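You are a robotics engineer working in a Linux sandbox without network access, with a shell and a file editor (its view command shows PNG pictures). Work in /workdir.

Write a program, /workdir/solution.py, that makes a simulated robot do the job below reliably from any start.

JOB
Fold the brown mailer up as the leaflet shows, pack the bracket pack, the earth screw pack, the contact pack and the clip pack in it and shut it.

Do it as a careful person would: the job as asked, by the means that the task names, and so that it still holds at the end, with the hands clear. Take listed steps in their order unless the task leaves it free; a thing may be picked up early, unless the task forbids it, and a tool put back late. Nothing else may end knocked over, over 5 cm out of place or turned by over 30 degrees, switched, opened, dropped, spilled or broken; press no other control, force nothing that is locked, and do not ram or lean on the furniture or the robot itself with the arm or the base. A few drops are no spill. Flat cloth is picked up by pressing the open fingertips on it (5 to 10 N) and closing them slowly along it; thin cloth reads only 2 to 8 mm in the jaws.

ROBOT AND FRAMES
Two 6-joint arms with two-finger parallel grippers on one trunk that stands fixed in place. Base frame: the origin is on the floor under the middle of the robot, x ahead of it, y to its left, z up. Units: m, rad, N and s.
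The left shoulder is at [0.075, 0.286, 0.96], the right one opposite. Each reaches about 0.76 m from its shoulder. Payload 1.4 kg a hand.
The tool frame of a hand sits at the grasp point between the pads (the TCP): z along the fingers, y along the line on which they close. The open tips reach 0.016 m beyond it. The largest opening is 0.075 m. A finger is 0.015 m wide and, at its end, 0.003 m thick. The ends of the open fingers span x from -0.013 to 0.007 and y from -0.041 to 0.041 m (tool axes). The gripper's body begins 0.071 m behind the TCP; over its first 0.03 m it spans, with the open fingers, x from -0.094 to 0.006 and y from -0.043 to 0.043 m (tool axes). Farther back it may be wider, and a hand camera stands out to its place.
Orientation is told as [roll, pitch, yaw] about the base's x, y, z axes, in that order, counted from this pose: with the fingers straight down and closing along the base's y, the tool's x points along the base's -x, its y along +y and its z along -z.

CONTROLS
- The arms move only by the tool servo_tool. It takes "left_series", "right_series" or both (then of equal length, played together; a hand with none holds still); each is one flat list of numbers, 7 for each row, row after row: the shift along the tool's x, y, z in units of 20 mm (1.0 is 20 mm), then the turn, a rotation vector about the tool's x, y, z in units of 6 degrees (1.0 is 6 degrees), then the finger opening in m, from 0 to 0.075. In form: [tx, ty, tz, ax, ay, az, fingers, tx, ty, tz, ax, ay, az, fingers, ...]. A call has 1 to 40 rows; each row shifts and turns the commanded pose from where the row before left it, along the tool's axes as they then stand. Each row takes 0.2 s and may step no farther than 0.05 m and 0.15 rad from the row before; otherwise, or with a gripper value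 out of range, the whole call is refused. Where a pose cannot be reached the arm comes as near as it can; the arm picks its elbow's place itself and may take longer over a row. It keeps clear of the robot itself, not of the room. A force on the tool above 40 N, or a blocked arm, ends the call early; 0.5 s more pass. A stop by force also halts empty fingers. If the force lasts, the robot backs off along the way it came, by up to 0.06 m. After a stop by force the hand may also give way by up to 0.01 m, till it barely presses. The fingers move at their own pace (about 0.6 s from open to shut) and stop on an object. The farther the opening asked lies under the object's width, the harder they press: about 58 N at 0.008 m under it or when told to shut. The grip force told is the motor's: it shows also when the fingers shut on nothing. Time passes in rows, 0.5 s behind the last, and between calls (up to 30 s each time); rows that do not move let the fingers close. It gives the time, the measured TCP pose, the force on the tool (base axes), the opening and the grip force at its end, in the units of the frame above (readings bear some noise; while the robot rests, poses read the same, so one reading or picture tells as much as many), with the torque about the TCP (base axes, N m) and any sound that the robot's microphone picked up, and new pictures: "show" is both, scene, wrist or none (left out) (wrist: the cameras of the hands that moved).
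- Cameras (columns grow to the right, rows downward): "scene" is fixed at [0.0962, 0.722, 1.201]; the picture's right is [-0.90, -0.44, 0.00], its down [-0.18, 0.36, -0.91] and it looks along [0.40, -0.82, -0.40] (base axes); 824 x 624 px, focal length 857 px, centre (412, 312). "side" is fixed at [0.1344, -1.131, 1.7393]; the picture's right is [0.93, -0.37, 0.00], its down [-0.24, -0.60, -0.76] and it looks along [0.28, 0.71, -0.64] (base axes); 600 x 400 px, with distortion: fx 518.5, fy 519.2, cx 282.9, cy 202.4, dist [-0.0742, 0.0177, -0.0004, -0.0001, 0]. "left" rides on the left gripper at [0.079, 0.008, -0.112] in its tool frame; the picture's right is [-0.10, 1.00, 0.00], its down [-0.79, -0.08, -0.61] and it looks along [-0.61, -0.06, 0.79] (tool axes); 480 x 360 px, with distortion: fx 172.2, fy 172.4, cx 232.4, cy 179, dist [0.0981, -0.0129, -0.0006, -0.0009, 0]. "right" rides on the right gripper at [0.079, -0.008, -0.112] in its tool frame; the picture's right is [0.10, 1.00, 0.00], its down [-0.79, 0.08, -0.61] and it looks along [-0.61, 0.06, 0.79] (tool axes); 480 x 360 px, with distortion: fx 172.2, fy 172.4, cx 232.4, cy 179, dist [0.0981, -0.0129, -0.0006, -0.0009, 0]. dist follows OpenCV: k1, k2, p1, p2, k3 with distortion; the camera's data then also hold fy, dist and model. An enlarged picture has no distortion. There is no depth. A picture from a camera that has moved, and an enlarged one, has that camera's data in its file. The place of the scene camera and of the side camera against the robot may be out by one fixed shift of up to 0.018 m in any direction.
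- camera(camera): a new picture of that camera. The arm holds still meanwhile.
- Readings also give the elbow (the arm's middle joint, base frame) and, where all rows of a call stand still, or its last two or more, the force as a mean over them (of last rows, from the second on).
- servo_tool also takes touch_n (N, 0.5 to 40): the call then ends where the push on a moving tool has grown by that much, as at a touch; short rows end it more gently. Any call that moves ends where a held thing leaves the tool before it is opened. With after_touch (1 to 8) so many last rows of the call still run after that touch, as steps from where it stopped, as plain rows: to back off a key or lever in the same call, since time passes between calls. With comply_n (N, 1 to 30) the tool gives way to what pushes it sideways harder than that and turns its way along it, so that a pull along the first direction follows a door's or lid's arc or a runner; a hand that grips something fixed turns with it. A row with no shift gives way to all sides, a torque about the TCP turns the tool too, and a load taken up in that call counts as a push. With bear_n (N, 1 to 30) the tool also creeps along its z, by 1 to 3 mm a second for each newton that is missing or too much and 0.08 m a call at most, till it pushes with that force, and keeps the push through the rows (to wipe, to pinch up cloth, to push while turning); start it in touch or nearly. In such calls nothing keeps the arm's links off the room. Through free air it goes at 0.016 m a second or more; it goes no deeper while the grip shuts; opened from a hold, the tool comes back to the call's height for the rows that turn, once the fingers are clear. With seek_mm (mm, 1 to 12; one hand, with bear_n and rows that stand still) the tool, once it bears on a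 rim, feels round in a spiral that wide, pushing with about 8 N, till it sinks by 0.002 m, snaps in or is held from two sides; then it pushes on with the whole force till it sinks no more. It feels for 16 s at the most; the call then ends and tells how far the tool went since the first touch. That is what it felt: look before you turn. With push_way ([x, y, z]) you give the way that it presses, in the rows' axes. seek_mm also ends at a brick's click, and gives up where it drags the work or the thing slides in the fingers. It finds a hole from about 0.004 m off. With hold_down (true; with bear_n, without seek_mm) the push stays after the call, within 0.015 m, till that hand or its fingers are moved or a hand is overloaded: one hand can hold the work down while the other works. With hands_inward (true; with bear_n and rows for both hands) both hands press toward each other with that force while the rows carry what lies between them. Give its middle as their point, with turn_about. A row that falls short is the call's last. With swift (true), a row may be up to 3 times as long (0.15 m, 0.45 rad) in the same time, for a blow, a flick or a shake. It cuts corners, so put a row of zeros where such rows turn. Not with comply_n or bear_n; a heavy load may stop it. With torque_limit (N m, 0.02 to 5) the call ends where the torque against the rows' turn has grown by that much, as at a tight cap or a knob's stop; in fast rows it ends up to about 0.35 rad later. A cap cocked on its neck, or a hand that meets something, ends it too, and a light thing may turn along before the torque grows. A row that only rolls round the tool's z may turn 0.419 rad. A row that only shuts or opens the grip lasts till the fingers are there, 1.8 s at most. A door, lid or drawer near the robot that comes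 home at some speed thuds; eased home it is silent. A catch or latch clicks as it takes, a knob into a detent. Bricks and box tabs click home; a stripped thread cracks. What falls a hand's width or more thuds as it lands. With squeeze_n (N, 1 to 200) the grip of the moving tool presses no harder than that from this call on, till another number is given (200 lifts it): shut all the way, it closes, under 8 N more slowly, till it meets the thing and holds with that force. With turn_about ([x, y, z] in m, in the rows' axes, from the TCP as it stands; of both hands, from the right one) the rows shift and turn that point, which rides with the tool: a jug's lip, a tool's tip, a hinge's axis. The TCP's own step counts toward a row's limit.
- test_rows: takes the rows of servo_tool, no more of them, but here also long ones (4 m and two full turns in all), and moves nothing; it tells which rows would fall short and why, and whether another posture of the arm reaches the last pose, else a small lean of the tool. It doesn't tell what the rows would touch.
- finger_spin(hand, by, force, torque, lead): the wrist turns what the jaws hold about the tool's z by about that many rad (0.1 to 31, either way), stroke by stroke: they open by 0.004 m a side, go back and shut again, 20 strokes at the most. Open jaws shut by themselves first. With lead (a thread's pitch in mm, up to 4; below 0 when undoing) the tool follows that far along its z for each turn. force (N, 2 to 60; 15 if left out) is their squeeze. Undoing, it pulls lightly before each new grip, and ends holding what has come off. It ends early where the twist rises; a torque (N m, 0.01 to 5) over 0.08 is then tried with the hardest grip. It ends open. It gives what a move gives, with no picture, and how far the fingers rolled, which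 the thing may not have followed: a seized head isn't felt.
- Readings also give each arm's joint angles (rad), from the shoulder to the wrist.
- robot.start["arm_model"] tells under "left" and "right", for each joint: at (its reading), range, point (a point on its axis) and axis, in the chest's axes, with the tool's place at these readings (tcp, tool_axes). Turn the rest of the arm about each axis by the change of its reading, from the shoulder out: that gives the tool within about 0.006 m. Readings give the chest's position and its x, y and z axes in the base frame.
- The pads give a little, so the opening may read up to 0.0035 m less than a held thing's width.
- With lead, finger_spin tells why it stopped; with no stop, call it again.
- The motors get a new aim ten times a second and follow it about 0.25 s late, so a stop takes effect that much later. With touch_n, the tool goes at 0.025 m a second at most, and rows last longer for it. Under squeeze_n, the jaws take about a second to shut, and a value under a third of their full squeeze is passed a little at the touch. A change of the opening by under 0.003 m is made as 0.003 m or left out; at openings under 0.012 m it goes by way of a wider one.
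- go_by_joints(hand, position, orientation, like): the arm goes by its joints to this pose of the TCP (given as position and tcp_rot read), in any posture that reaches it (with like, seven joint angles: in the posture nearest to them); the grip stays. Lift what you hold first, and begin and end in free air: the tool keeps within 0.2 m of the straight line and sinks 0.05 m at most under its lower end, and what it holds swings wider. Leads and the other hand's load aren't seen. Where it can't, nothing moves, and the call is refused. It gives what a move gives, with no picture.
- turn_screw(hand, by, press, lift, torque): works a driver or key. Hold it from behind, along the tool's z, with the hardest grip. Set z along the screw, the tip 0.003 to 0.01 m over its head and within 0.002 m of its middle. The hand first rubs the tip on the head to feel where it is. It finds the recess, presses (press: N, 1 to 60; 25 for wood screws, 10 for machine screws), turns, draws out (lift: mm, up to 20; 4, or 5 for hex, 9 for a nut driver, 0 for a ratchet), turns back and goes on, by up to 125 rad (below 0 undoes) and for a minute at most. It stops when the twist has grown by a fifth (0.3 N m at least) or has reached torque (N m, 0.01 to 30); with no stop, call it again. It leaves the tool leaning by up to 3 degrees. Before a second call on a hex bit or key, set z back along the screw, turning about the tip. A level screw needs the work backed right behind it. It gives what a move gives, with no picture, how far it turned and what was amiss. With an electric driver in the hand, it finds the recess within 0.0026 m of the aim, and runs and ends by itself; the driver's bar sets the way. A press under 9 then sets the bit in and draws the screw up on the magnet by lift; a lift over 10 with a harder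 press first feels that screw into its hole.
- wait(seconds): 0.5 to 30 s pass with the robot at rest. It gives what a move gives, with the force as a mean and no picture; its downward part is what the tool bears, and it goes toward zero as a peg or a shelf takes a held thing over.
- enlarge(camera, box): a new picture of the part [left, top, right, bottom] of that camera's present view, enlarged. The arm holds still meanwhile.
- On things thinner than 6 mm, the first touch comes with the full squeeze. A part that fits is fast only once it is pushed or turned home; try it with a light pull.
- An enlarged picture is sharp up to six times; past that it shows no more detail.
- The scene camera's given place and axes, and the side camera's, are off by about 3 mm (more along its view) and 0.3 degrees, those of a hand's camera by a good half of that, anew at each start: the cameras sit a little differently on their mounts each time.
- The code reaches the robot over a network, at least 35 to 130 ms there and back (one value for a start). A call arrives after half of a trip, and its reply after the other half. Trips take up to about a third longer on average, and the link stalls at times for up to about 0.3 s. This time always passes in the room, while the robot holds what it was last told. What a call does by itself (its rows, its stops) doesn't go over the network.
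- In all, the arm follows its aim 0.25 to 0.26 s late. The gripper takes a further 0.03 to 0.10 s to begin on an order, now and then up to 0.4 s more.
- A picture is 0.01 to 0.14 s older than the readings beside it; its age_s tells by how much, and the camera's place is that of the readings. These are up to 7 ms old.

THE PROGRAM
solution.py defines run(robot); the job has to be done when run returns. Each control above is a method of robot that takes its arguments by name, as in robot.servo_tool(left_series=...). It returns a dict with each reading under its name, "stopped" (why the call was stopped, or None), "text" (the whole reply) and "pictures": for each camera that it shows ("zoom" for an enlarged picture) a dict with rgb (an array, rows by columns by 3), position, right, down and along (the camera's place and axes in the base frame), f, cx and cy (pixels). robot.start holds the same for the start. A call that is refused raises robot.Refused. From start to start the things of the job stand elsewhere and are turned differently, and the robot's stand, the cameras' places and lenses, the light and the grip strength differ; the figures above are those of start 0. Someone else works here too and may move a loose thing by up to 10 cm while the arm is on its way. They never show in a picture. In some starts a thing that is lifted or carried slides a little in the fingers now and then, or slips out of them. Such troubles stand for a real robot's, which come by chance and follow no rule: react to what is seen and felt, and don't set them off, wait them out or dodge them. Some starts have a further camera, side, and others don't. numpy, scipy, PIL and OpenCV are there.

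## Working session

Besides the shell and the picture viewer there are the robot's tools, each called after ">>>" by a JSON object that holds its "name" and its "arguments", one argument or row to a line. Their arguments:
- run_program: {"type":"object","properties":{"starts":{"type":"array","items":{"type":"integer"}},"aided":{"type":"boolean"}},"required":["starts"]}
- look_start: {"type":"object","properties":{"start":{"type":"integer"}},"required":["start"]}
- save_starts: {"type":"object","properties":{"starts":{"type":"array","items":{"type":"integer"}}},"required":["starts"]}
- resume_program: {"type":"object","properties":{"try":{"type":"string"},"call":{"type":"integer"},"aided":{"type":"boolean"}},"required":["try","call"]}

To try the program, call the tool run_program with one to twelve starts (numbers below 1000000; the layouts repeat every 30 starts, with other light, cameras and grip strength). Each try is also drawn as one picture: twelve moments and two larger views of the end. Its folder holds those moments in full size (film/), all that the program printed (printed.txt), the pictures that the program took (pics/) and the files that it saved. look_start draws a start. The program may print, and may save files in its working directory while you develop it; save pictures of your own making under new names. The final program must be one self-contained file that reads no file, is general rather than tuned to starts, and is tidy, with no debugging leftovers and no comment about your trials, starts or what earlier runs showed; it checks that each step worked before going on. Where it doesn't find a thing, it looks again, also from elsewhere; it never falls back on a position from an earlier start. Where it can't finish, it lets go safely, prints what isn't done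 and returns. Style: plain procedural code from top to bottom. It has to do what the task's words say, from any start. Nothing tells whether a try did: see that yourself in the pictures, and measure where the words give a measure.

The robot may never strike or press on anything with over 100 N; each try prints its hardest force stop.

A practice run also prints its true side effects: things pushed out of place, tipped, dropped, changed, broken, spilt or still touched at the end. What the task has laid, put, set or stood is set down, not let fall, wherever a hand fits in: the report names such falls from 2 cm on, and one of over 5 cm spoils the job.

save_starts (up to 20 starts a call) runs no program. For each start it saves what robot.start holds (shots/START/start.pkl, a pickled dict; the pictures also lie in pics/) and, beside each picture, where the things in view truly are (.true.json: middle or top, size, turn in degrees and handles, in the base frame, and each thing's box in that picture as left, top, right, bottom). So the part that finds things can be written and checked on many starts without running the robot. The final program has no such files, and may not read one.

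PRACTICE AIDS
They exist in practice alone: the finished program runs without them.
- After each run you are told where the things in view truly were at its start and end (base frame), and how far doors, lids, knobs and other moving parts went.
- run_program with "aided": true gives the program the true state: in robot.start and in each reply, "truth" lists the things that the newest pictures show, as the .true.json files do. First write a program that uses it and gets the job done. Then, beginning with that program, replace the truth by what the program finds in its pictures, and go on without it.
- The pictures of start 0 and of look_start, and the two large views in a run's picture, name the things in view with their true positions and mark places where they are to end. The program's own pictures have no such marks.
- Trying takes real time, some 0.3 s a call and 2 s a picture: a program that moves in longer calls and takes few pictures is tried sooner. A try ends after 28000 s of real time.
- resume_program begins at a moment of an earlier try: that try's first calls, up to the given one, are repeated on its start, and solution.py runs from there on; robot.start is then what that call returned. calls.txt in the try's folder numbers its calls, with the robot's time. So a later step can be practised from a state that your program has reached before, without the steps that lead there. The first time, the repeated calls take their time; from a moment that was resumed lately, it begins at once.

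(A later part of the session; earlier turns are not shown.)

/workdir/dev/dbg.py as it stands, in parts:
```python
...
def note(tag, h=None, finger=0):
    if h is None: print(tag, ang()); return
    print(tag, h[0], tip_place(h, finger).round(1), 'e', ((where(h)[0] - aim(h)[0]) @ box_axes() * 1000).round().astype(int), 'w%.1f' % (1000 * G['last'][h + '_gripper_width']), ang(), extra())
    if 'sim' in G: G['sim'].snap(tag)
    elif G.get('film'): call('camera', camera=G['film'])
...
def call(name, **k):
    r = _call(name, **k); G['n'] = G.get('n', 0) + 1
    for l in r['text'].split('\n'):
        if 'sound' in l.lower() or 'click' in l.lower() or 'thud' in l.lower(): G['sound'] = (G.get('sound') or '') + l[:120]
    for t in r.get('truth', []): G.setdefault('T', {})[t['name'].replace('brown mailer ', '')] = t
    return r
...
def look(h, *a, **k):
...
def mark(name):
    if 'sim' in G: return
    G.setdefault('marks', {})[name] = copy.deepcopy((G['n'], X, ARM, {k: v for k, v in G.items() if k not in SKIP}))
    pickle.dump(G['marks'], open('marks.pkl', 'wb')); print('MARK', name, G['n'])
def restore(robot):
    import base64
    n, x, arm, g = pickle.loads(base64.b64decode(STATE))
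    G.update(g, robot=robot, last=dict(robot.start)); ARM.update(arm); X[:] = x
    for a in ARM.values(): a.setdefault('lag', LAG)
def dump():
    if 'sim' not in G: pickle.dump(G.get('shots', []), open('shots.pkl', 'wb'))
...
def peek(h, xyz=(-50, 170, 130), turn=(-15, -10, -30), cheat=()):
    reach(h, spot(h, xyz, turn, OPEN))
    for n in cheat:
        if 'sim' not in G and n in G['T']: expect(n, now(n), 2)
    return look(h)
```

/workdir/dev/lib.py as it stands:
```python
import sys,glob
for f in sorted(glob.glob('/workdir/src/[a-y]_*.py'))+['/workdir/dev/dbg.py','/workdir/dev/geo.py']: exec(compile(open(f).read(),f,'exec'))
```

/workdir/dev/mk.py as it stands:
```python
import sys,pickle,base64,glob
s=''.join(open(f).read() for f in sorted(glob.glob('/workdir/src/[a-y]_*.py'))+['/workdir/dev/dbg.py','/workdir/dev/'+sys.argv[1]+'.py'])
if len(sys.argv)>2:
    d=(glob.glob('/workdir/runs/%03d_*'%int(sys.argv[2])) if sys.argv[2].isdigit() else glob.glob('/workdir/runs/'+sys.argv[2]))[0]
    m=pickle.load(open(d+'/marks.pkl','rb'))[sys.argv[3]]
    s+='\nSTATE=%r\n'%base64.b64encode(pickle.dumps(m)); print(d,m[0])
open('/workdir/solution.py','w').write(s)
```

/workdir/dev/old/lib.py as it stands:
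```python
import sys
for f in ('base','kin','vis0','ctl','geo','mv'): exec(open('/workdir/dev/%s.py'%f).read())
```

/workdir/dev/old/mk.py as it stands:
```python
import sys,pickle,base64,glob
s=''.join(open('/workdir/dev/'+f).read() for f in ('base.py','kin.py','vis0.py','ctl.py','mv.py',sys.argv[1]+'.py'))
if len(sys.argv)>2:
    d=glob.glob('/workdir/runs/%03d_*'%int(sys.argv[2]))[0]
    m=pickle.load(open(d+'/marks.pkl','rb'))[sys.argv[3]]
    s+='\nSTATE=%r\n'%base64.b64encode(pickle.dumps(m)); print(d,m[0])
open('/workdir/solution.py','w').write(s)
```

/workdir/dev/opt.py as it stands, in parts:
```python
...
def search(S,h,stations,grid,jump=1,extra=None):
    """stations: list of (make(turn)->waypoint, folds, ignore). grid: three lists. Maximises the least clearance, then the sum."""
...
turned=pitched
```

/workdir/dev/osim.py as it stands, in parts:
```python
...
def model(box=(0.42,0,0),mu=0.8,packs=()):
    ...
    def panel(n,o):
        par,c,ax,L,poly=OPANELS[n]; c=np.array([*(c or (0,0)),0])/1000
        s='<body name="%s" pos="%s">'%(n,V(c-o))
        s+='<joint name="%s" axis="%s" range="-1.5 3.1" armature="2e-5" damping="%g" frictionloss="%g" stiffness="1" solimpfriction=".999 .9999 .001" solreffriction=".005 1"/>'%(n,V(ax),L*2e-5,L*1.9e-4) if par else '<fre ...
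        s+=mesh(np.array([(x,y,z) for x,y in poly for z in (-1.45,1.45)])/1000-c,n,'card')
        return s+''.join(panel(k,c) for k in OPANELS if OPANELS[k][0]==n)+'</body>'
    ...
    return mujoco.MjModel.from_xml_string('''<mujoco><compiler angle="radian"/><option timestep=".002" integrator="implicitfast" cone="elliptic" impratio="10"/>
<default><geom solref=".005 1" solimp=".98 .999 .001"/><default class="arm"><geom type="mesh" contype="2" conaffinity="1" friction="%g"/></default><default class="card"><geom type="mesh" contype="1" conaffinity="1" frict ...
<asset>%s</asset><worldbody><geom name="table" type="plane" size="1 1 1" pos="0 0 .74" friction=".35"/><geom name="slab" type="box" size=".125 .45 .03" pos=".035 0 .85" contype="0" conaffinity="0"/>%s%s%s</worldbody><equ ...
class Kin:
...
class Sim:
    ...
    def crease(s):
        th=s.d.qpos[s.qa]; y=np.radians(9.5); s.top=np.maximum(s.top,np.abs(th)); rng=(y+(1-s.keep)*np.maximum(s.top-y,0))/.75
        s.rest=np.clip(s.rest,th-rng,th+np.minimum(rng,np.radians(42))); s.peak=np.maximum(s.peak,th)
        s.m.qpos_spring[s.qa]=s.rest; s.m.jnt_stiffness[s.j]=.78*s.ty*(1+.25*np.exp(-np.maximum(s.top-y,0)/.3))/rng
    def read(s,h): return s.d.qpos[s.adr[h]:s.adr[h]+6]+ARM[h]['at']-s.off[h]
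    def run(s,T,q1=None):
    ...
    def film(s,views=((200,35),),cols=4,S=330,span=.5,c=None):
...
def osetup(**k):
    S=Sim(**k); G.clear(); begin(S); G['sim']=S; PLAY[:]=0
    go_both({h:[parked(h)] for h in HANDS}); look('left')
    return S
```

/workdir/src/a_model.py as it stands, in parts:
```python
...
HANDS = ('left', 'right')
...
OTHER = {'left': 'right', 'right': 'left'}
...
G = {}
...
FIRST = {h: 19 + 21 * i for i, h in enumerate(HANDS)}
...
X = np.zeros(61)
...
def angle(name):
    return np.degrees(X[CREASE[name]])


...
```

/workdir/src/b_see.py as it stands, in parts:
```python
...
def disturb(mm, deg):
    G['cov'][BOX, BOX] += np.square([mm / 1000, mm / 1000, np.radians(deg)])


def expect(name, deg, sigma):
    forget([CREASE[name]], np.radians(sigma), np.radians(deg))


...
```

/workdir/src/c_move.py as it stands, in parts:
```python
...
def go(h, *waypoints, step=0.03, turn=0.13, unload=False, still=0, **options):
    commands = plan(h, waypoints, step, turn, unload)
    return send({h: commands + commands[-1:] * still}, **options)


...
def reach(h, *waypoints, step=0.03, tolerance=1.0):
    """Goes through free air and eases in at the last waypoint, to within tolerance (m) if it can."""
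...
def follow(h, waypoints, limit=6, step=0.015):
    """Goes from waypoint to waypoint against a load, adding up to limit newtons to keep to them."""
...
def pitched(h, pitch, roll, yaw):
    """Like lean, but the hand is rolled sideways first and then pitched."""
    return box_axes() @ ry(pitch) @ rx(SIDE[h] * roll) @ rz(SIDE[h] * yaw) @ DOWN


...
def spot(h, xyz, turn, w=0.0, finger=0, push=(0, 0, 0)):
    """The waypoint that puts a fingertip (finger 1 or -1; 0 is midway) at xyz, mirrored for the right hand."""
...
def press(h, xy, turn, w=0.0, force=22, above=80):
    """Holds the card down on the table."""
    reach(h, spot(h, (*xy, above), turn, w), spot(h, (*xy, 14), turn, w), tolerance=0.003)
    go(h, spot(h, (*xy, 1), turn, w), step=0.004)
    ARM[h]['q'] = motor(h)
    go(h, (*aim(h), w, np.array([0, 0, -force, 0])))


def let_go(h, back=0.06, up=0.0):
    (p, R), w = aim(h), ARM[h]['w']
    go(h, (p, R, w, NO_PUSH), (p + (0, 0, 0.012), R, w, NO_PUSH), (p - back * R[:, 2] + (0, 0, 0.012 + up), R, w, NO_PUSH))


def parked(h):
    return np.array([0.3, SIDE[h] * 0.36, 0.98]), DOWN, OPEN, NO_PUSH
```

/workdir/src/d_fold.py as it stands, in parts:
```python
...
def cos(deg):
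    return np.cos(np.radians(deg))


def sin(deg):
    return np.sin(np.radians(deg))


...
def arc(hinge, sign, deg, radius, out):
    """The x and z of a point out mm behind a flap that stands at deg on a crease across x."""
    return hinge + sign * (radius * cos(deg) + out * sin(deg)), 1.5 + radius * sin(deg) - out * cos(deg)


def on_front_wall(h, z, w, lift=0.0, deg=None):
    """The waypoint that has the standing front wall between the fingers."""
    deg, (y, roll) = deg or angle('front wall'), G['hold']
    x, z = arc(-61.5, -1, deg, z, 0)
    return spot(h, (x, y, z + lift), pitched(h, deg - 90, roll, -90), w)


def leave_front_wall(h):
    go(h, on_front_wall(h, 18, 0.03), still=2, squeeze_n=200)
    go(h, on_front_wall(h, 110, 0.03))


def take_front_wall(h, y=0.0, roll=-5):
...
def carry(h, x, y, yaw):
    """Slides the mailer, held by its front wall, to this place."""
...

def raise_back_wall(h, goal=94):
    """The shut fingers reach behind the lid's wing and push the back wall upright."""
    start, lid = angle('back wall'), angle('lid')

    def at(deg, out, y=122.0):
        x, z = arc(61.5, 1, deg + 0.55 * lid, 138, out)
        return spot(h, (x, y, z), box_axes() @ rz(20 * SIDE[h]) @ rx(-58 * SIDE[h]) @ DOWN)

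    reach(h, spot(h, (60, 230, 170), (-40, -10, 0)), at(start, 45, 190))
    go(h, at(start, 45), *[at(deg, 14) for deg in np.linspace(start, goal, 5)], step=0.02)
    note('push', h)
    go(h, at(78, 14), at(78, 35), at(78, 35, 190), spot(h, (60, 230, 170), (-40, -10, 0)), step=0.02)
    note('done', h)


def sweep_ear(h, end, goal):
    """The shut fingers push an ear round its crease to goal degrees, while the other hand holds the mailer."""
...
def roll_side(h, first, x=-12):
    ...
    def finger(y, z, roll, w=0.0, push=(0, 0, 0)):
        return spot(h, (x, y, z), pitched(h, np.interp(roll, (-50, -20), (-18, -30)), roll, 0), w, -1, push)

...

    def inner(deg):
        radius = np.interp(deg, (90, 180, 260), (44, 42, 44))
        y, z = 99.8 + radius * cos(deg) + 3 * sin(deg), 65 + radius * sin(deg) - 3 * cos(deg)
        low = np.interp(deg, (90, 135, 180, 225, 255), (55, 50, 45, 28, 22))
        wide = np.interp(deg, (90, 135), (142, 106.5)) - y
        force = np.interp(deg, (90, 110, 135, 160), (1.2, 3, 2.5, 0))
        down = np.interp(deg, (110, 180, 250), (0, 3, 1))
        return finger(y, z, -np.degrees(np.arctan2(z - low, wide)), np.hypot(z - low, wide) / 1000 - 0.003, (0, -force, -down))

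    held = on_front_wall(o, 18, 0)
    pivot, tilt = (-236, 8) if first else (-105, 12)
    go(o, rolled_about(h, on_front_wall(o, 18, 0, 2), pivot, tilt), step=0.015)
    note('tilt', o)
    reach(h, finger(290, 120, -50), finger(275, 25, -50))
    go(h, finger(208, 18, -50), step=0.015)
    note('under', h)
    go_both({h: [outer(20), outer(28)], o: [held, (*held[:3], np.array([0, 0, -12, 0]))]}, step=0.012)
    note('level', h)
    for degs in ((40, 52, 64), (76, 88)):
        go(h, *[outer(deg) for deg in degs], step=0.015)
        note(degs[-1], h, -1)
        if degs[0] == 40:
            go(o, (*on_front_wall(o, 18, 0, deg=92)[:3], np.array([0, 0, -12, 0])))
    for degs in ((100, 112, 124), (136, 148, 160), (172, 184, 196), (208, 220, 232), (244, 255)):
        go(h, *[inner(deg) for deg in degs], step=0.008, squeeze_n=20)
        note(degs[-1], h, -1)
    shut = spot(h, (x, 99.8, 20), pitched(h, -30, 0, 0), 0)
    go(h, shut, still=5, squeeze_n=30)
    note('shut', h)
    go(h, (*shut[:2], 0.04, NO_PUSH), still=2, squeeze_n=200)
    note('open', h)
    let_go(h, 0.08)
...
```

View /tmp/l.png

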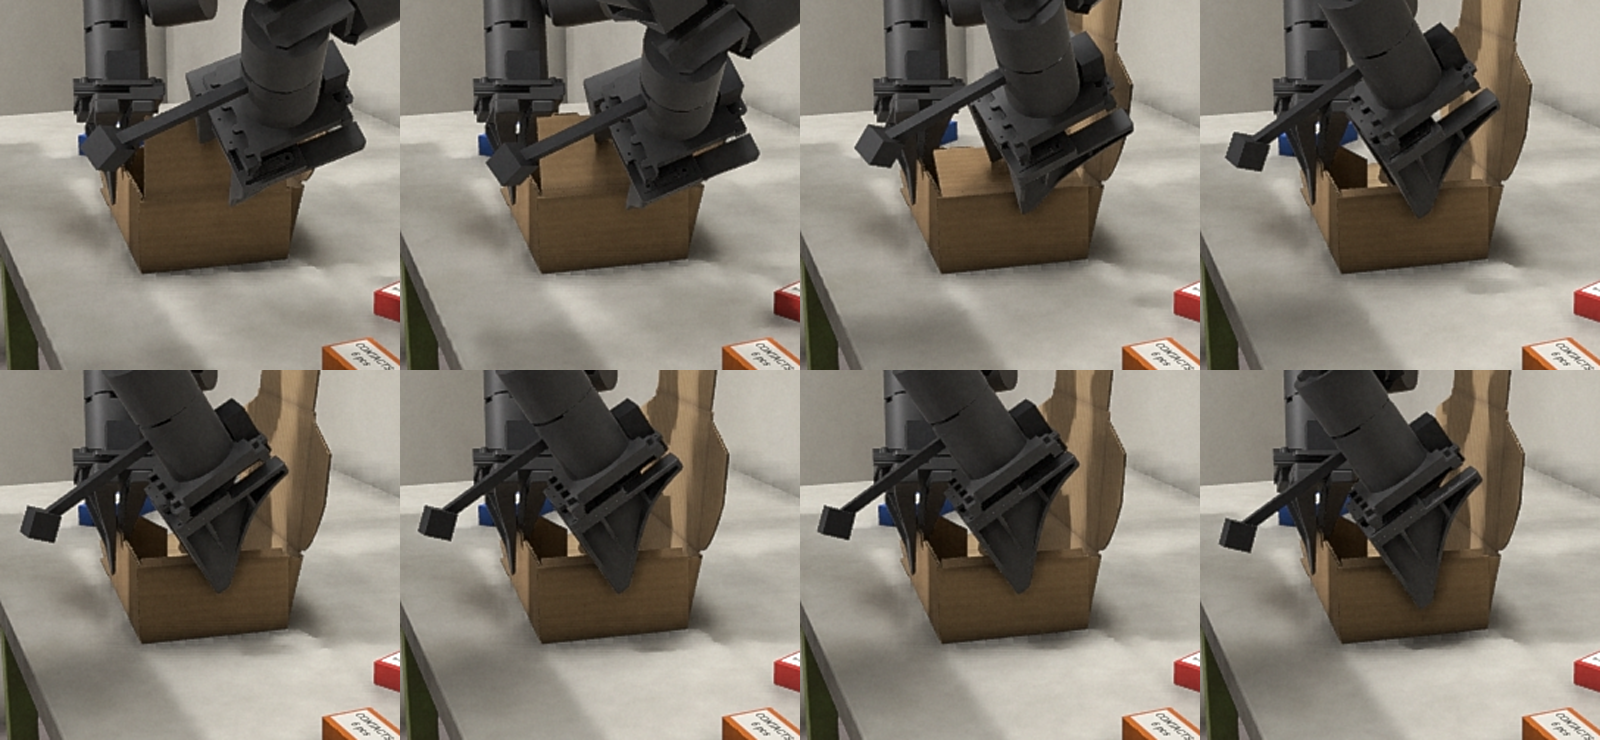

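```bash
cd /workdir; python - <<'EOF'
s=open('dev/osim.py').read()
s=s.replace(''' frictionloss="%g" stiffness="1" solimpfriction=".999 .9999 .001" solreffriction=".005 1"/>'%(n,V(ax),L*2e-5,L*1.9e-4)''',''' stiffness="1"/>'%(n,V(ax),L*4e-5)''')
s=s.replace('''        s.m.qpos_spring[s.qa]=s.rest; s.m.jnt_stiffness[s.j]=.78*s.ty*(1+.25*np.exp(-np.maximum(s.top-y,0)/.3))/rng
''','''        k1=.8*s.ty/rng; k2=.2*s.ty/.02; s.r2=np.clip(getattr(s,'r2',th+.02*(th>0)),th-.02,th+.02)
        s.m.qpos_spring[s.qa]=(k1*s.rest+k2*s.r2)/(k1+k2); s.m.jnt_stiffness[s.j]=k1+k2
''')
s=s.replace('''conaffinity="1" friction=".35" density="240"/>''','''conaffinity="1" friction=".6" density="200"/>''').replace('''pos="0 0 .74" friction=".35"/>''','''pos="0 0 .74" friction=".35" priority="1"/>''')
open('dev/osim.py','w').write(s)
EOF
cat > /tmp/t.py <<'EOF'
exec(open('/workdir/dev/lib.py').read()); exec(open('/workdir/dev/osim.py').read())
F={'front wall':84,'back wall':float(sys.argv[1]),'lid':7}
for h in HANDS: F[h+' front ear']=86; F[h+' back ear']=81
S=osetup(box=(.415,0,0),mu=.7,folds=F)
take_front_wall('right',45,-25); look('left')
if len(sys.argv)>2: X[FIRST['left']+6:FIRST['left']+9]=np.array(eval(sys.argv[2]))/1000
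roll_side('left',True)
S.film(((180,5),),6,300,.3,c=(.415,.08,.83))
EOF
python /tmp/t.py 81
```

```text
grip r [-63.2  44.4  21.1] e [0 1 0] w2.6 bwa=79 fwa=84 lbea=81 lfea=86 li=7 rbea=81 rfea=86 | 415 1 0 a0 t0  :: 
tilt r [-65.3  53.5  46.9] e [-2 -3 -2] w2.6 bwa=75 fwa=76 lbea=81 lfea=86 li=6 rbea=81 rfea=86 rowa=3 | 413 -6 23 a1 t10  :: 
under l [ -7.7 217.2  15.4] e [ 4  8 -3] w0.0 bwa=73 fwa=74 lbea=81 lfea=86 li=6 rbea=81 rfea=86 rowa=2 | 414 -12 15 a-0 t11  :: l.f-1.0>liw:2
level l [ -8.1 209.6  43.6] e [ 3  5 -1] w0.0 bwa=72 fwa=84 lbea=81 lfea=86 liwa=7 lowa=18 lwto=8 li=6 rbea=81 rfea=86 rowa=2 | 417 -7 0 a-1 t0  :: l.f-1.0>liw:4
64 l [-11.3 153.9 100.5] e [1 0 1] w7.9 bwa=72 fwa=84 lbea=81 lfea=86 liwa=7 lowa=55 lwto=8 li=6 rbea=81 rfea=86 rowa=2 | 418 -7 0 a-1 t0  :: l.f-1.0>liw:2
88 l [-13.2 110.  113.7] e [-1 -1  2] w56.0 bwa=71 fwa=92 lbea=85 lfea=89 liwa=7 lowa=78 lwto=8 li=6 rbea=81 rfea=86 rowa=2 | 417 -7 0 a-0 t0  :: l.f-1.0>liw:2
124 l [-13.5  76.3 107.2] e [-1 -2  2] w60.3 bwa=71 fwa=92 lbea=92 lfea=90 liwa=12 lowa=90 lwto=16 li=6 rbea=81 rfea=86 rowa=2 | 417 -7 0 a0 t0  :: l.f-1.0>liw:3
160 l [-12.9  59.3  88.3] e [-1 -2  3] w54.6 bwa=71 fwa=92 lbea=96 lfea=90 liwa=24 lowa=90 lwto=42 li=6 rbea=81 rfea=86 rowa=2 | 417 -7 0 a0 t0  :: l.f-1.0>liw:4
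196 l [-9.4 52.4 65.5] e [ 3 -6  6] w48.4 bwa=72 fwa=92 lbea=95 lfea=90 liwa=70 lowa=90 lwto=34 li=6 rbea=81 rfea=86 rowa=2 | 418 -7 0 a-0 t0  :: l.f-1.0>liw:13
232 l [-0.5 59.8 57.7] e [ 11 -10  21] w34.3 bwa=73 fwa=91 lbea=91 lfea=90 liwa=99 lowa=90 lwto=22 li=6 rbea=81 rfea=86 rowa=2 | 422 -9 0 a-0 t0  :: l.f+1.0>low:19 l.f-1.0>liw:17
255 l [ 7.8 60.8 55.6] e [ 19 -18  28] w29.4 bwa=74 fwa=91 lbea=89 lfea=90 liwa=109 lowa=90 lwto=19 li=6 rbea=81 rfea=86 rowa=2 | 428 -13 0 a-1 t0  :: l.f+1.0>low:21 l.f-1.0>liw:26
shut l [15.3 77.8 53.5] e [ 26 -21  30] w23.9 bwa=76 fwa=90 lbea=89 lfea=90 liwa=115 lowa=90 lwto=21 li=6 rbea=81 rfea=86 rowa=2 | 433 -14 0 a-2 t0  :: l.f+1.0>low:30 l.f-1.0>liw:35
open l [14.4 78.1 48.1] e [ 25 -21  25] w40.1 bwa=76 fwa=90 lbea=89 lfea=90 liwa=107 lowa=89 lwto=25 li=6 rbea=81 rfea=86 rowa=2 | 433 -14 0 a-1 t0  :: l.f+1.0>low:49 l.f+1.1>low:12 l.f-1.0>liw:54
```

```bash
cd /workdir; python - <<'EOF'
s=open('src/d_fold.py').read()
i=s.index('    def inner(deg):'); j=s.index('    held = on_front_wall(o, 18, 0)\n    pivot')
s=s[:i]+'''    def inner(deg):
        radius = np.interp(deg, (90, 120, 160, 180, 181, 215, 260), (44, 40, 21, 20, 14, 16, 44))
        y, z = (103.2 if deg <= 180 else 96.5) + radius * cos(deg) + 3 * sin(deg), 64.6 + radius * sin(deg) - 3 * cos(deg)
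        low = np.interp(deg, (90, 135, 180, 215, 260), (55, 52, 45, 44, 21))
        wide = np.interp(deg, (90, 135), (142, 106.5)) - y
        force = np.interp(deg, (90, 110, 135, 160), (1.2, 3, 2.5, 0))
        down = np.interp(deg, (110, 140, 170, 215, 260), (0, 2, 9, 8, 3))
        return finger(y, z, -np.degrees(np.arctan2(z - low, wide)), np.hypot(z - low, wide) / 1000 - 0.003, (0, -force, -down))

'''+s[j:]
s=s.replace("((100, 112, 124), (136, 148, 160), (172, 184, 196), (208, 220, 232), (244, 255))","((100, 112, 124), (136, 148, 160), (170, 180), (192, 204, 215), (226, 237), (248, 260))")
open('src/d_fold.py','w').write(s)
EOF
python /tmp/t.py 81 | tail -8 | sed 's/rbea=81 rfea=86//;s/rowa=2//'; for e in "(0,4,0)" "(0,-4,0)" "(0,0,4)" "(0,0,-4)"; do echo $e; python /tmp/t.py 81 $e | tail -6 | sed 's/rbea=81 rfea=86//;s/rowa=2//' | cut -c1-170; done
```

```text
124 l [-13.1  82.1 104.1] e [-1 -2  3] w51.7 bwa=71 fwa=92 lbea=92 lfea=90 liwa=10 lowa=90 lwto=13 li=6   | 417 -7 0 a0 t0  :: l.f-1.0>liw:3
160 l [-10.7  88.4  78.1] e [1 4 1] w31.7 bwa=71 fwa=92 lbea=94 lfea=90 liwa=11 lowa=90 lwto=27 li=6   | 418 -8 0 a-0 t0  :: l.f-1.0>liw:8
180 l [-20.9 103.8  41. ] e [-10  20 -26] w29.4 bwa=71 fwa=92 lbea=85 lfea=89 liwa=3 lowa=79 lwto=11 li=6   | 419 -9 0 a-0 t0  :: l.f-1.0>liw:9 l.f-1.0>low:3 l.f-1.0>lwt:6
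215 l [-33.4 107.1  29.2] e [-21  25 -29] w25.3 bwa=71 fwa=92 lbea=84 lfea=89 liwa=3 lowa=76 lwto=11 li=6   | 418 -9 0 a-0 t0  :: l.f-1.0>low:3 l.f-1.1>low:2 l.f-1.1>lwt:1 l.l5.0>liw:0
237 l [-35.   99.8  20.9] e [-22  21 -21] w26.9 bwa=71 fwa=92 lbea=89 lfea=90 liwa=4 lowa=88 lwto=11 li=6   | 418 -9 0 a-0 t0  :: l.f-1.1>low:2 l.f-1.1>lwt:1 l.l5.0>liw:0
260 l [-30.8 110.3  15.8] e [-18  23  -7] w17.3 bwa=71 fwa=92 lbea=94 lfea=90 liwa=11 lowa=90 lwto=25 li=6   | 419 -10 0 a-1 t0  :: l.f-1.1>low:6 l.f-1.1>lwt:1 l.l5.0>liw:3
shut l [-27.1 114.4  15.1] e [-14  14  -6] w0.0 bwa=71 fwa=92 lbea=95 lfea=90 liwa=13 lowa=90 lwto=32 li=6   | 420 -11 0 a-1 t0  :: l.f-1.1>low:2 l.l5.0>liw:4
open l [-26.1 136.3  16.9] e [-13  34  -5] w39.5 bwa=71 fwa=92 lbea=94 lfea=90 liwa=11 lowa=90 lwto=27 li=6   | 422 -13 0 a-1 t0  :: l.f-1.1>low:16 l.f-1.2>liw:5 l.f-1.2>lwt:1 l.l5.0>liw:3
(0,4,0)
180 l [-5.9 86.1 75.8] e [6 3 5] w29.8 bwa=71 fwa=92 lbea=96 lfea=90 liwa=10 lowa=90 lwto=37 li=6   | 423 -14 0 a-2 t0  :: l.f-1.0>liw:13
215 l [ 3.9 83.  73.8] e [15  1 13] w25.6 bwa=71 fwa=91 lbea=97 lfea=90 liwa=6 lowa=90 lwto=38 li=6   | 431 -21 0 a-3 t0  :: l.f-1.0>liw:15
237 l [-4.5 88.  41.1] e [ 7 10 -2] w26.9 bwa=71 fwa=90 lbea=88 lfea=89 liwa=3 lowa=86 lwto=18 li=6   | 439 -29 0 a-4 t0  :: l.f-1.0>liw:12 l.f-1.0>low:17 l.f-1.0>lwt:21
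260 l [-26.7  97.6  14. ] e [-14  11  -9] w17.6 bwa=71 fwa=89 lbea=89 lfea=89 liwa=6 lowa=88 lwto=25 li=6   | 438 -28 0 a-3 t0  :: l.f-1.1>low:3 l.l5.0>liw:2
shut l [-19.8 107.1  17.8] e [-7  7 -4] w0.0 bwa=71 fwa=90 lbea=89 lfea=90 liwa=7 lowa=88 lwto=27 li=6   | 437 -27 0 a-2 t0  :: l.l5.0>liw:2
open l [-20.1 122.4  17.8] e [-8 21 -4] w39.7 bwa=71 fwa=89 lbea=93 lfea=90 liwa=6 lowa=90 lwto=22 li=6   | 437 -27 0 a-2 t0  :: l.f-1.1>low:11 l.f-1.2>liw:2 l.l5.0>liw:2
(0,-4,0)
180 l [-25.7 105.4  34.2] e [-15  22 -33] w29.4 bwa=71 fwa=93 lbea=83 lfea=89 liwa=3 lowa=74 lwto=9 li=6   | 417 -6 0 a0 t0  :: l.f-1.0>liw:7 l.f-1.0>low:2 l.f-1.0>lwt:4
215 l [-36.6 106.1  29. ] e [-24  24 -29] w25.4 bwa=71 fwa=92 lbea=84 lfea=89 liwa=4 lowa=76 lwto=10 li=6   | 417 -6 0 a0 t0  :: l.f-1.0>low:2 l.f-1.1>low:1 l.f-1.1>lwt:1
237 l [-37.   98.4  20.5] e [-24  20 -21] w26.9 bwa=71 fwa=93 lbea=89 lfea=89 liwa=4 lowa=88 lwto=10 li=6   | 417 -6 0 a0 t0  :: l.f-1.1>low:1 l.f-1.1>lwt:1 l.l5.0>liw:1
260 l [-31.2 108.7  15.7] e [-18  22  -7] w17.3 bwa=71 fwa=92 lbea=94 lfea=90 liwa=12 lowa=90 lwto=24 li=6   | 418 -7 0 a-0 t0  :: l.f-1.1>low:5 l.f-1.1>lwt:0 l.l5.0>liw:
shut l [-27.1 114.1  15.2] e [-14  14  -6] w0.0 bwa=71 fwa=92 lbea=95 lfea=90 liwa=13 lowa=90 lwto=31 li=6   | 419 -8 0 a-1 t0  :: l.f-1.1>low:3 l.l5.0>liw:4
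open l [-25.9 134.4  17. ] e [-13  33  -5] w39.5 bwa=71 fwa=92 lbea=94 lfea=90 liwa=11 lowa=90 lwto=27 li=6   | 421 -10 0 a-1 t0  :: l.f-1.1>low:15 l.f-1.2>liw:4 l.f-1.2>
(0,0,4)
180 l [-4.5 84.9 78.5] e [7 2 8] w29.8 bwa=72 fwa=92 lbea=96 lfea=90 liwa=8 lowa=90 lwto=38 li=6   | 424 -12 0 a-2 t0  :: l.f-1.0>liw:13
215 l [ 6.6 83.4 74.9] e [18  2 14] w25.4 bwa=71 fwa=90 lbea=94 lfea=90 liwa=3 lowa=90 lwto=29 li=6   | 433 -20 0 a-3 t0  :: l.f-1.0>liw:14 l.f-1.0>lwt:12
237 l [-34.1  97.6  21.6] e [-22  19 -20] w26.9 bwa=71 fwa=90 lbea=86 lfea=89 liwa=3 lowa=81 lwto=18 li=6   | 432 -20 0 a-2 t0  :: l.f-1.0>low:14 l.f-1.0>lwt:5 l.f-1.1>lo
260 l [-28.7 100.   14.2] e [-16  13  -9] w17.5 bwa=71 fwa=90 lbea=94 lfea=90 liwa=6 lowa=90 lwto=25 li=6   | 432 -20 0 a-2 t0  :: l.f-1.1>low:2 l.l5.0>liw:2
shut l [-22.1 109.4  17.1] e [-10   9  -5] w0.0 bwa=71 fwa=90 lbea=94 lfea=90 liwa=8 lowa=90 lwto=29 li=6   | 432 -20 0 a-2 t0  :: l.f-1.1>low:1 l.l5.0>liw:3
open l [-21.7 127.   17.4] e [-9 26 -4] w39.6 bwa=71 fwa=90 lbea=94 lfea=90 liwa=7 lowa=90 lwto=26 li=6   | 433 -21 0 a-2 t0  :: l.f-1.1>low:13 l.f-1.2>liw:3 l.l5.0>liw:3
(0,0,-4)
180 l [-25.3 105.4  34.2] e [-14  22 -33] w29.4 bwa=71 fwa=92 lbea=84 lfea=89 liwa=3 lowa=77 lwto=7 li=6   | 418 -9 0 a-0 t0  :: l.f-1.0>liw:6 l.f-1.0>low:2 l.f-1.0>lwt:5
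215 l [-36.1 106.4  28.5] e [-24  24 -29] w25.4 bwa=71 fwa=92 lbea=84 lfea=89 liwa=4 lowa=77 lwto=8 li=6   | 417 -9 0 a0 t0  :: l.f-1.0>low:2 l.f-1.1>low:1 l.f-1.1>lwt:1 
237 l [-36.6  98.7  20.3] e [-24  20 -21] w26.9 bwa=71 fwa=92 lbea=89 lfea=90 liwa=5 lowa=89 lwto=9 li=6   | 417 -9 0 a0 t0  :: l.f-1.1>low:2 l.f-1.1>lwt:1 l.l5.0>liw:1
260 l [-31.6 109.6  15.3] e [-19  23  -7] w17.3 bwa=71 fwa=92 lbea=93 lfea=90 liwa=12 lowa=90 lwto=22 li=6   | 418 -10 0 a-0 t0  :: l.f-1.1>low:5 l.l5.0>liw:3
shut l [-27.  114.1  15.1] e [-14  14  -6] w0.0 bwa=71 fwa=92 lbea=94 lfea=90 liwa=14 lowa=90 lwto=29 li=6   | 419 -10 0 a-1 t0  :: l.f-1.1>low:2 l.l5.0>liw:4
open l [-26.  135.5  16.6] e [-13  34  -5] w39.5 bwa=71 fwa=92 lbea=94 lfea=90 liwa=11 lowa=90 lwto=25 li=6   | 420 -12 0 a-1 t0  :: l.f-1.1>low:16 l.f-1.2>liw:4 l.l5.0>l
```

```bash
cd /workdir; python - <<'EOF'
s=open('src/d_fold.py').read()
s=s.replace("(44, 40, 21, 20, 14, 16, 44))","G.get('rad', (44, 44, 44, 44, 38, 38, 44)))").replace("(0, 2, 9, 8, 3))","G.get('down', (0, 1.3, 3, 2, 1)))").replace("(55, 52, 45, 44, 21))","(55, 50, 45, 32, 21))")
open('src/d_fold.py','w').write(s)
EOF
cat > /tmp/t2.py <<'EOF'
exec(open('/workdir/dev/lib.py').read()); exec(open('/workdir/dev/osim.py').read())
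import io,contextlib,multiprocessing as mp
def one(a):
    wall,r,down,err=a
    F={'front wall':84,'back wall':wall,'lid':7}
    for h in HANDS: F[h+' front ear']=86; F[h+' back ear']=81
    out=io.StringIO()
    with contextlib.redirect_stdout(out):
        S=osetup(box=(.415,0,0),mu=.7,folds=F); G['rad']=(44,44,r,r,r-6,r-6,44); G['down']=(0,down/2,down,down*.7,1)
        take_front_wall('right',45,-25); look('left'); X[FIRST['left']+6:FIRST['left']+9]=np.array(err)/1000
        roll_side('left',True)
    import re
    L=out.getvalue().split('\n'); g=lambda t:' '.join(re.findall(r'(?:bwa|lwto|liwa|lbea)=(\d+)',[l for l in L if l.startswith(t)][0]))
    return a,g('124'),g('180'),g('215'),g('shut')
with mp.Pool(2) as p:
    for x in p.imap(one,eval(sys.argv[1])): print(*x,sep=' | ')
EOF
time python /tmp/t2.py "[(w,r,d,(0,0,0)) for w in (86,90,94) for r,d in ((44,3),(34,4.5))]"
```

```text
(86, 44, 3, (0, 0, 0)) | 78 91 10 15 | 79 94 34 59 | 79 95 60 56 | 84 90 122 58
(86, 34, 4.5, (0, 0, 0)) | 78 91 10 15 | 79 93 31 61 | 79 97 33 62 | 83 90 122 57
(90, 44, 3, (0, 0, 0)) | 82 90 10 15 | 83 91 23 69 | 83 93 49 70 | 85 90 109 71
(90, 34, 4.5, (0, 0, 0)) | 82 90 10 15 | 83 90 18 72 | 84 91 18 75 | 85 90 106 75
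(94, 44, 3, (0, 0, 0)) | 86 90 10 15 | 86 90 19 71 | 86 90 41 72 | 86 90 105 76
(94, 34, 4.5, (0, 0, 0)) | 86 90 10 15 | 86 90 15 72 | 86 90 17 75 | 87 90 88 93
real	0m10.525s
user	0m20.302s
sys	0m0.085s
```

```bash
cd /workdir; cut -c1-150 runs/030_start20/printed.txt | head -40
```

```text
tilt r [-31.8  49.7 158.8] e [ 7 -4  2] w2.3 fwa=78 lfea=-4 rfea=-4 | 429 -43 123 a17 t31 
beside l [273.8  80.5 126.8] e [ 2 -9  9] w74.7 fwa=79 lfea=-4 rfea=-4 | 423 -44 125 a17 t31 
in l [269.   31.1 100.6] e [ 0 -7 10] w74.7 fwa=79 lfea=-4 rfea=-4 | 423 -44 125 a17 t31 
fork l [271.2  30.3 101.2] e [ 1 -6  7] w23.9 fwa=82 lfea=-4 rfea=-4 | 424 -44 128 a17 t30 
MARK fork 143
level l [228.4  58.7  82.9] e [ -5  -3 -15] w23.9 bwa=2 fwa=97 lfea=-4 lowa=2 li=2 rfea=-4 | 388 -24 16 a21 t13 
free l [229.2  58.2  88.1] e [ -4  -4 -10] w23.9 bwa=2 fwa=83 lfea=-4 li=2 rfea=-4 | 391 -19 16 a20 t14 
hold r [ 11.4 -20.4   4.3] e [-4 -3 -7] w0.0 bwa=19 fwa=82 lfea=-4 llwi=3 li=10 rfea=-4 | 396 -16 0 a20 t0 
55 l [175.3  63.6 157.9] e [ 2  2 -7] w24.1 bwa=46 fwa=82 lfea=-4 li=10 rfea=-4 | 396 -16 0 a20 t0 
92 l [ 55.9  64.1 199. ] e [ 2  2 -1] w24.1 bwa=84 fwa=82 lfea=-4 li=10 | 396 -16 0 a20 t0 
MARK half 158
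moved r [-26.1 204.4 132.2] e [ 4 -1  1] w47.7 bwa=47 li=3 rfea=-4 | 393 -18 1 a21 t1 
hold r [-35.5 204.3   1.4] e [-4  0 -3] w47.8 bwa=48 li=3 rfea=-4 | 392 -18 1 a21 t0 
90 l [ 61.9  64.5 198.4] e [ 1  3 -2] w24.1 li=7 rfea=-4 rowa=2 | 392 -18 6 a21 t3 
120 l [-38.4  67.7 170.2] e [-2  6 -3] w24.1 lfea=-4 li=7 rfea=-4 | 392 -18 1 a21 t0 
154 l [-112.    68.8   91.4] e [2 7 1] w24.4 fwa=82 lfea=-4 li=20 rfea=-4 tfl=-6 | 392 -18 1 a21 t0  TIGHT l3:0.54
back l [ 87.1  62.7 198.9] e [-1  1  1] w75.0 li=8 rfea=-4 | 392 -18 1 a21 t0  TIGHT l3:0.57
done l [ 65.7 387.3 222.3] e [14 -2 -3] w75.0 bwa=79 fwa=82 li=8 rfea=-4 | 392 -18 1 a21 t0 
 look#0 l True 0.85 moved [ 0.8 -6.4  1.2] fwa=84/? bwa=80/? li=5/? lfea=-0/-4 rfea=0/-4
 look#1 r True 0.84 moved [0.9 2.7 1.3] fwa=84/? bwa=79/? li=6/? lfea=-0/-4 rfea=0/-4
MARK back 175
```

```bash
cd /workdir; cat > /tmp/o.py <<'EOF'
exec(open('/workdir/dev/lib.py').read()); exec(open('/workdir/dev/osim.py').read()); exec(open('/workdir/dev/opt.py').read())
S=osetup(box=(.395,-.02,21),mu=.6,folds={'front wall':82,'back wall':72,'lid':3})
press('right',(-30,203),(0,-15,0),.048,above=100); h='left'
st=[]
for deg,r,out in ((68,80,25),(75,78,6),(90,72,6),(105,66,6),(120,62,6),(135,60,6),(148,60,6),(158,60,6)):
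    x, z = arc(61.5, 1, deg, r, out)
    st.append((lambda t,x=x,z=z:spot(h,(x,65,z),turned(h,*t)),{'back wall':deg,'lid':min(3,(152-deg)*1.7)},('back wall','lid')))
search(S,h,st,([50,40,30,20,10,0,-10,-20],[-10,-20,-30,-40,-50,-60],[60,40,20,0,-20,-40]))
EOF
time python /tmp/o.py
```

```text
0 (40, -40, -20) 25 l.f+1.0/left lid wing
1 (40, -30, -20) 12 J4/
2 (30, -30, 0) 16 l.f+1.0/left lid wing
3 (30, -20, 20) 21 l.f+1.1/left lid wing
4 (30, -10, 20) 26 l.f+1.1/left lid wing
5 (30, -10, 20) 25 l.f+1.0/left lid wing
6 (30, -10, 20) 25 l.f+1.0/left lid wing
7 (30, -10, 20) 25 l.f+1.0/left lid wing
real	0m6.443s
user	0m6.426s
sys	0m0.095s
```

```bash
cd /workdir; python - <<'EOF'
s=open('src/d_fold.py').read()
i=s.index('def raise_back_wall')
s=s[:i]+'''def flatten_back_wall(h, goal=157):
    """The shut fingers reach behind the back wall and press it far past upright, so that it springs back to upright."""
    start = angle('back wall')

    def at(deg, out=5.0, y=65.0, force=0.0):
        x, z = arc(61.5, 1, deg, np.interp(deg, (70, 130), (78, 58)), out)
        turn = [np.interp(deg, (75, 130), ends) for ends in ((30, 22), (-42, -18), (-25, 5))]
        return spot(h, (x, y, z), pitched(h, *turn), 0.0, 0, force * np.array([-sin(deg), 0, cos(deg)]))

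    reach(h, spot(h, (110, 210, 170), (-42, 15, -25)), at(start, 35, 150), at(start, 25))
    note('behind', h)
    go(h, *[at(deg, force=np.interp(deg, (80, 130), (1, 3.5))) for deg in np.arange(start, goal - 15, 10)], step=0.012)
    note('push', h)
    follow(h, [at(goal - 8, force=4), at(goal, force=5), at(goal, force=5)], limit=5)
    call('wait', seconds=5)
    go(h, *[at(deg, 8) for deg in np.arange(goal - 8, 86, -10)], at(85, 25), at(85, 35, 150), step=0.015, unload=True)
    go(h, spot(h, (110, 210, 170), (-42, 15, -25)))
    note('done', h)


'''+s[i:]
open('src/d_fold.py','w').write(s)
EOF
cat > /tmp/t.py <<'EOF'
exec(open('/workdir/dev/lib.py').read()); exec(open('/workdir/dev/osim.py').read())
S=osetup(box=(.395,-.02,21),mu=.7,folds={'front wall':82,'back wall':72,'lid':3})
press('right',(-30,203),(0,-15,0),.048,above=100); look('left'); flatten_back_wall('left')
S.film(((120,25),),4,380,.6)
EOF
python /tmp/t.py
```

```text
behind l [117.7  64.9  63.1] e [0 0 0] w0.0 bwa=64 fwa=82 li=2 | 395 -20 0 a21 t0  :: r.f+1.0>riw:14 r.f-1.0>riw:15
push l [13.4 67.1 51.4] e [-10   2   3] w0.0 bwa=136 fwa=82 li=3 | 394 -20 0 a21 t0  :: l.f+1.0>lid:3 l.f-1.0>lid:2 l.l5.0>llw:1 r.f+1.0>riw:14 r.f-1.0>riw:16
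follow l [ 5.2 67.1 41.4] e [-9  2  4] w0.0 bwa=146 fwa=82 lbea=-4 li=4 rbea=-4 | 394 -20 0 a21 t0  :: l.f+1.0>lid:4 r.f+1.0>riw:13 r.f-1.0>riw:15
follow l [ 2.4 66.9 36.4] e [-7  2  6] w0.0 bwa=150 fwa=82 lbea=-10 li=4 rbea=-10 | 394 -20 0 a21 t0  :: l.f+1.0>lid:7 r.f+1.0>riw:16 r.f-1.0>riw:18
follow l [ 2.7 66.6 35.5] e [-7  1  5] w0.0 bwa=151 fwa=82 lbea=-11 li=4 rbea=-11 | 394 -20 0 a22 t0  :: l.f+1.0>lid:8 r.f+1.0>riw:16 r.f-1.0>riw:19
done l [111.1 209.5 172. ] e [1 0 1] w0.0 bwa=83 fwa=82 lbea=-3 li=2 rbea=-3 | 393 -20 0 a22 t0  :: l.f+1.0>bw:4 l.f+1.0>lid:8 r.f+1.0>riw:16 r.f-1.0>riw:18
```

```bash
cd /workdir; python - <<'EOF'
s=open('src/d_fold.py').read()
s=s.replace("G.get('rad', (44, 44, 44, 44, 38, 38, 44)))","G.get('rad', (44, 44, 37, 37, 31, 32, 44)))").replace("G.get('down', (0, 1.3, 3, 2, 1)))","G.get('down', (0, 2, 4, 3, 1)))")
open('src/d_fold.py','w').write(s)
EOF
cd dev; cat > e22.py <<'EOF'
def run(robot):
    restore(robot); G['min']=1.5
    go('left', parked('left'))
    press('right',(-30,203),(0,-15,0),.048,above=100); peek('left')
    flatten_back_wall('left',160); let_go('right',.1); expect('back wall',86,5); expect('lid',5,4); disturb(2,1); peek('left'); go('left', parked('left'))
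    mark('flat')
    for h in HANDS:
        o=OTHER[h]
        take_front_wall(o,45,-25)
        if h=='left': carry(o,.415,0,0)
        disturb(3,1.5); expect('back wall',84,4); peek(h)
        sweep_ear(h,'back',152); disturb(2,1); expect('back wall',72,6); peek(h,cheat=[h+' back ear'])
        sweep_ear(h,'front',138); disturb(2,1); peek(h,cheat=[h+' front ear'])
        raise_back_wall(h); expect('back wall',85,4); disturb(2,1); peek(h)
        if h=='left': leave_front_wall(o); disturb(2,1); peek(o); peek(h)
    mark('ears'); dump()
    G['film']='scene'
    roll_side(h,True)
    G['film']=None
    call('wait',seconds=2); note('side'); print(G['last']['text'][-600:])
    mark('side_'+h); dump()
EOF
python mk.py e22 30 back
```

```text
/workdir/runs/030_start20 175
```

>>> {"name": "resume_program", "arguments": {
  "try": "030_start20",
  "call": 175,
  "aided": true
}}

```text
start 20: the program ran to its end; ended at 495 s after 128 calls; force stops 0; side effects: so box front is still touched; so box right inner is still touched; picture: runs/035_start20/film.png
truly, at the start (base frame, m): brown mailer middle [0.391, 0.021, 0.741], turned -93.0 degrees; bracket pack middle [0.426, 0.355, 0.752], turned -137.0 degrees; brown mailer inside top [0.395, 0.021, 0.743], turned -93.0 degrees; earth screw pack middle [0.582, 0.207, 0.749], turned -159.0 degrees; contact pack middle [0.422, -0.367, 0.75], turned -88.0 degrees; clip pack middle [0.504, -0.269, 0.749], turned 121.0 degrees; brown mailer left front ear middle [0.306, 0.153, 0.741], turned to -0.0 degrees (shut 90.0, open 0.0); brown mailer front wall middle [0.298, 0.026, 0.741], turned to 0.0 degrees (shut 90.0, open 0.0); brown mailer left outer wall middle [0.398, 0.156, 0.741], turned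 to 0.0 degrees (shut 90.0, open 0.0); brown mailer right front ear middle [0.293, -0.101, 0.741], turned to -0.0 degrees (shut 90.0, open 0.0); brown mailer left wall top middle [0.399, 0.191, 0.741], turned to 0.0 degrees (shut 90.0, open 0.0); brown mailer right outer wall middle [0.384, -0.113, 0.741], turned to 0.0 degrees (shut 90.0, open 0.0); brown mailer right wall top middle [0.383, -0.148, 0.741], turned to 0.0 degrees (shut 90.0, open 0.0); brown mailer left inner wall middle [0.401, 0.225, 0.741], turned to 0.0 degrees (shut 90.0, open 0.0); brown mailer right inner wall middle [0.381, -0.182, 0.741], turned to 0.0 degrees (shut 90.0, open 0.0); brown mailer left back ear middle [0.489, 0.144, 0.741], turned to 0.0 degrees (shut 90.0, open 0.0)
truly, at the end (base frame, m): brown mailer middle [0.419, 0.002, 0.742], turned -94.0 degrees; bracket pack middle [0.426, 0.355, 0.752], turned -137.0 degrees; brown mailer inside top [0.423, 0.002, 0.743], turned -94.0 degrees; earth screw pack middle [0.58, 0.215, 0.749], turned -172.0 degrees; contact pack middle [0.422, -0.367, 0.75], turned -88.0 degrees; clip pack middle [0.507, -0.272, 0.749], turned 115.0 degrees; brown mailer left front ear middle [0.389, 0.105, 0.775], turned to 88.9 degrees (shut 90.0, open 0.0); brown mailer front wall middle [0.355, 0.007, 0.773], turned to 83.6 degrees (shut 90.0, open 0.0); brown mailer right inner wall middle [0.41, -0.133, 0.821], turned to 54.8 degrees (shut 90.0, open 0.0); brown mailer right front ear middle [0.374, -0.098, 0.775], turned to 84.4 degrees (shut 90.0, open 0.0); brown mailer right wall top middle [0.409, -0.146, 0.79], turned to 17.1 degrees (shut 90.0, open 0.0); brown mailer left outer wall middle [0.429, 0.137, 0.742], turned to 0.4 degrees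 (shut 90.0, open 0.0); brown mailer right outer wall middle [0.41, -0.123, 0.765], turned to 46.2 degrees (shut 90.0, open 0.0); brown mailer left back ear middle [0.476, 0.104, 0.78], turned to 77.9 degrees (shut 90.0, open 0.0); brown mailer right back ear middle [0.463, -0.113, 0.78], turned to 65.4 degrees (shut 90.0, open 0.0); brown mailer left wall top middle [0.431, 0.172, 0.742], turned to 1.2 degrees (shut 90.0, open 0.0)
truly, parts that move: brown mailer left front ear turns from 90 (shut) to 0 (open) degrees: -0 at the start, -4.3 to 155.1 on the way, 88.9 at the end; brown mailer front wall turns from 90 (shut) to 0 (open) degrees: 0 at the start, 0 to 91.8 on the way, 83.6 at the end; brown mailer left outer wall turns from 90 (shut) to 0 (open) degrees: 0 at the start, 0 to 3.9 on the way, 0.4 at the end; brown mailer right front ear turns from 90 (shut) to 0 (open) degrees: -0 at the start, -4.3 to 147.4 on the way, 84.4 at the end; brown mailer left wall top turns from 90 (shut) to 0 (open) degrees: 0 at the start, 0 to 1.5 on the way, 1.2 at the end; brown mailer right outer wall turns from 90 (shut) to 0 (open) degrees: 0 at the start, -0.3 to 91.1 on the way, 46.2 at the end; brown mailer right wall top turns from 90 (shut) to 0 (open) degrees: 0 at the start, -0.4 to 39.3 on the way, 17.1 at the end; brown mailer left inner wall turns from 90 (shut) to 0 (open) degrees: 0 at the start, 0 to 1.2 on the way, 1.2 at the end
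 fwa=83 lbea=78 lfea=89 li=8 rfea=84 | 427 -1 1 a-2 t0 
 look#11 r True 0.93 moved [2.  0.5 0.3] fwa=84/83 bwa=89/90 li=10/? lfea=89/89 lbea=78/78 rfea=84/84 rbea=30/?
MARK ears 272
tilt l [-59.9  55.   46.1] e [ 4  5 -3] w2.3 fwa=75 lbea=78 lfea=89 lowa=3 rbea=31 rfea=84 | 425 0 25 a-4 t10 
under r [-13.5 212.7  17.5] e [-2 -4 -2] w0.0 bwa=87 fwa=75 lbea=78 lfea=89 lowa=4 rbea=31 rfea=84 | 423 2 25 a-4 t10 
level r [-15.9 203.1  43.7] e [-4  1 -1] w0.0 fwa=86 lbea=78 lfea=89 rbea=36 rfea=84 riwa=11 rowa=20 rwto=12 | 418 -5 2 a-4 t2 
64 r [-14.4 153.7  97. ] e [-2  0 -2] w7.9 fwa=85 lbea=78 lfea=89 rbea=68 rfea=84 riwa=8 rowa=58 rwto=10 | 418 -5 1 a-4 t1 
88 r [-13.  110.  113.6] e [-1  1  2] w55.6 fwa=92 lbea=78 lfea=89 rbea=84 rfea=89 riwa=8 rowa=82 rwto=9 | 418 -5 1 a-4 t0 
124 r [-12.   83.  105.2] e [ 0 -2  0] w59.5 fwa=92 lbea=78 lfea=89 rbea=93 rfea=90 riwa=14 rowa=90 rwto=20 | 418 -5 1 a-4 t0 
160 r [-11.9  72.6  84.5] e [ 1 -3  2] w47.1 fwa=92 lbea=78 lfea=89 rbea=97 rfea=90 riwa=28 rowa=90 rwto=39 | 418 -5 0 a-4 t0 
180 r [-11.9  71.1  77.1] e [ 0 -5  6] w44.2 fwa=92 lbea=78 lfea=89 rbea=96 rfea=98 riwa=59 rowa=91 rwto=26 | 418 -5 0 a-4 t0 
215 r [-6.9 65.6 73.7] e [ 5  2 21] w39.1 fwa=92 lbea=78 lfea=89 rbea=95 rfea=113 riwa=77 rowa=91 rwto=17 | 420 -1 0 a-3 t0 
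237 r [ 6.5 55.6 71.6] e [19 16 33] w34.3 fwa=91 lbea=78 lfea=89 rbea=94 rfea=114 riwa=88 rowa=91 rwto=11 | 430 10 0 a-1 t0 
260 r [ 7.4 56.3 67.7] e [19 21 41] w31.9 fwa=91 lbea=78 lfea=89 rbea=94 rfea=115 riwa=94 rowa=91 rwto=9 | 430 10 0 a-1 t0 
shut r [10.6 77.3 66.5] e [22 22 44] w28.2 fwa=91 lbea=78 lfea=89 rbea=91 rfea=107 riwa=105 rowa=91 rwto=3 | 430 11 0 a-1 t0 
open r [16.  74.1 63.2] e [27 25 40] w40.2 fwa=91 lbea=78 lfea=89 rbea=92 rfea=99 riwa=97 rowa=91 rwto=12 | 430 11 0 a-1 t0 
side fwa=84 lbea=78 lfea=89 rbea=65 rfea=84 riwa=55 rowa=46 rwto=17 | 419 2 1 a-4 t0
ft_joint angles: [0.653, 0.503, 0.0, 2.103, 0.187, 1.276, -0.956]
left_elbow: [0.1769, 0.2109, 1.191]
right_position: [0.3579, -0.1077, 0.8481]
right_tcp_rot: [-0.007, -0.475, -0.037]
right_contact_force: [3.0, 1.8, -0.1]
right_mean force: [3.7, 2.08, -0.83]
right_wrist_torque: [0.08, -0.05, 0.07]
right_gripper_width: 0.0402
right_grasp_force: 0.1
right_joint angles: [0.641, 0.241, 0.0, 2.117, 0.407, 1.868, 0.623]
right_elbow: [0.1271, -0.2501, 1.2159]
chest position: [-0.0001, -0.0001, 0.9599]
chest axes: [[1.0, 0.0, 0.0], [0.0, 1.0, 0.0], [0.0, 0.0, 1.0]]
stops so far: 2, the hardest at 49 N
MARK side_right 303
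```

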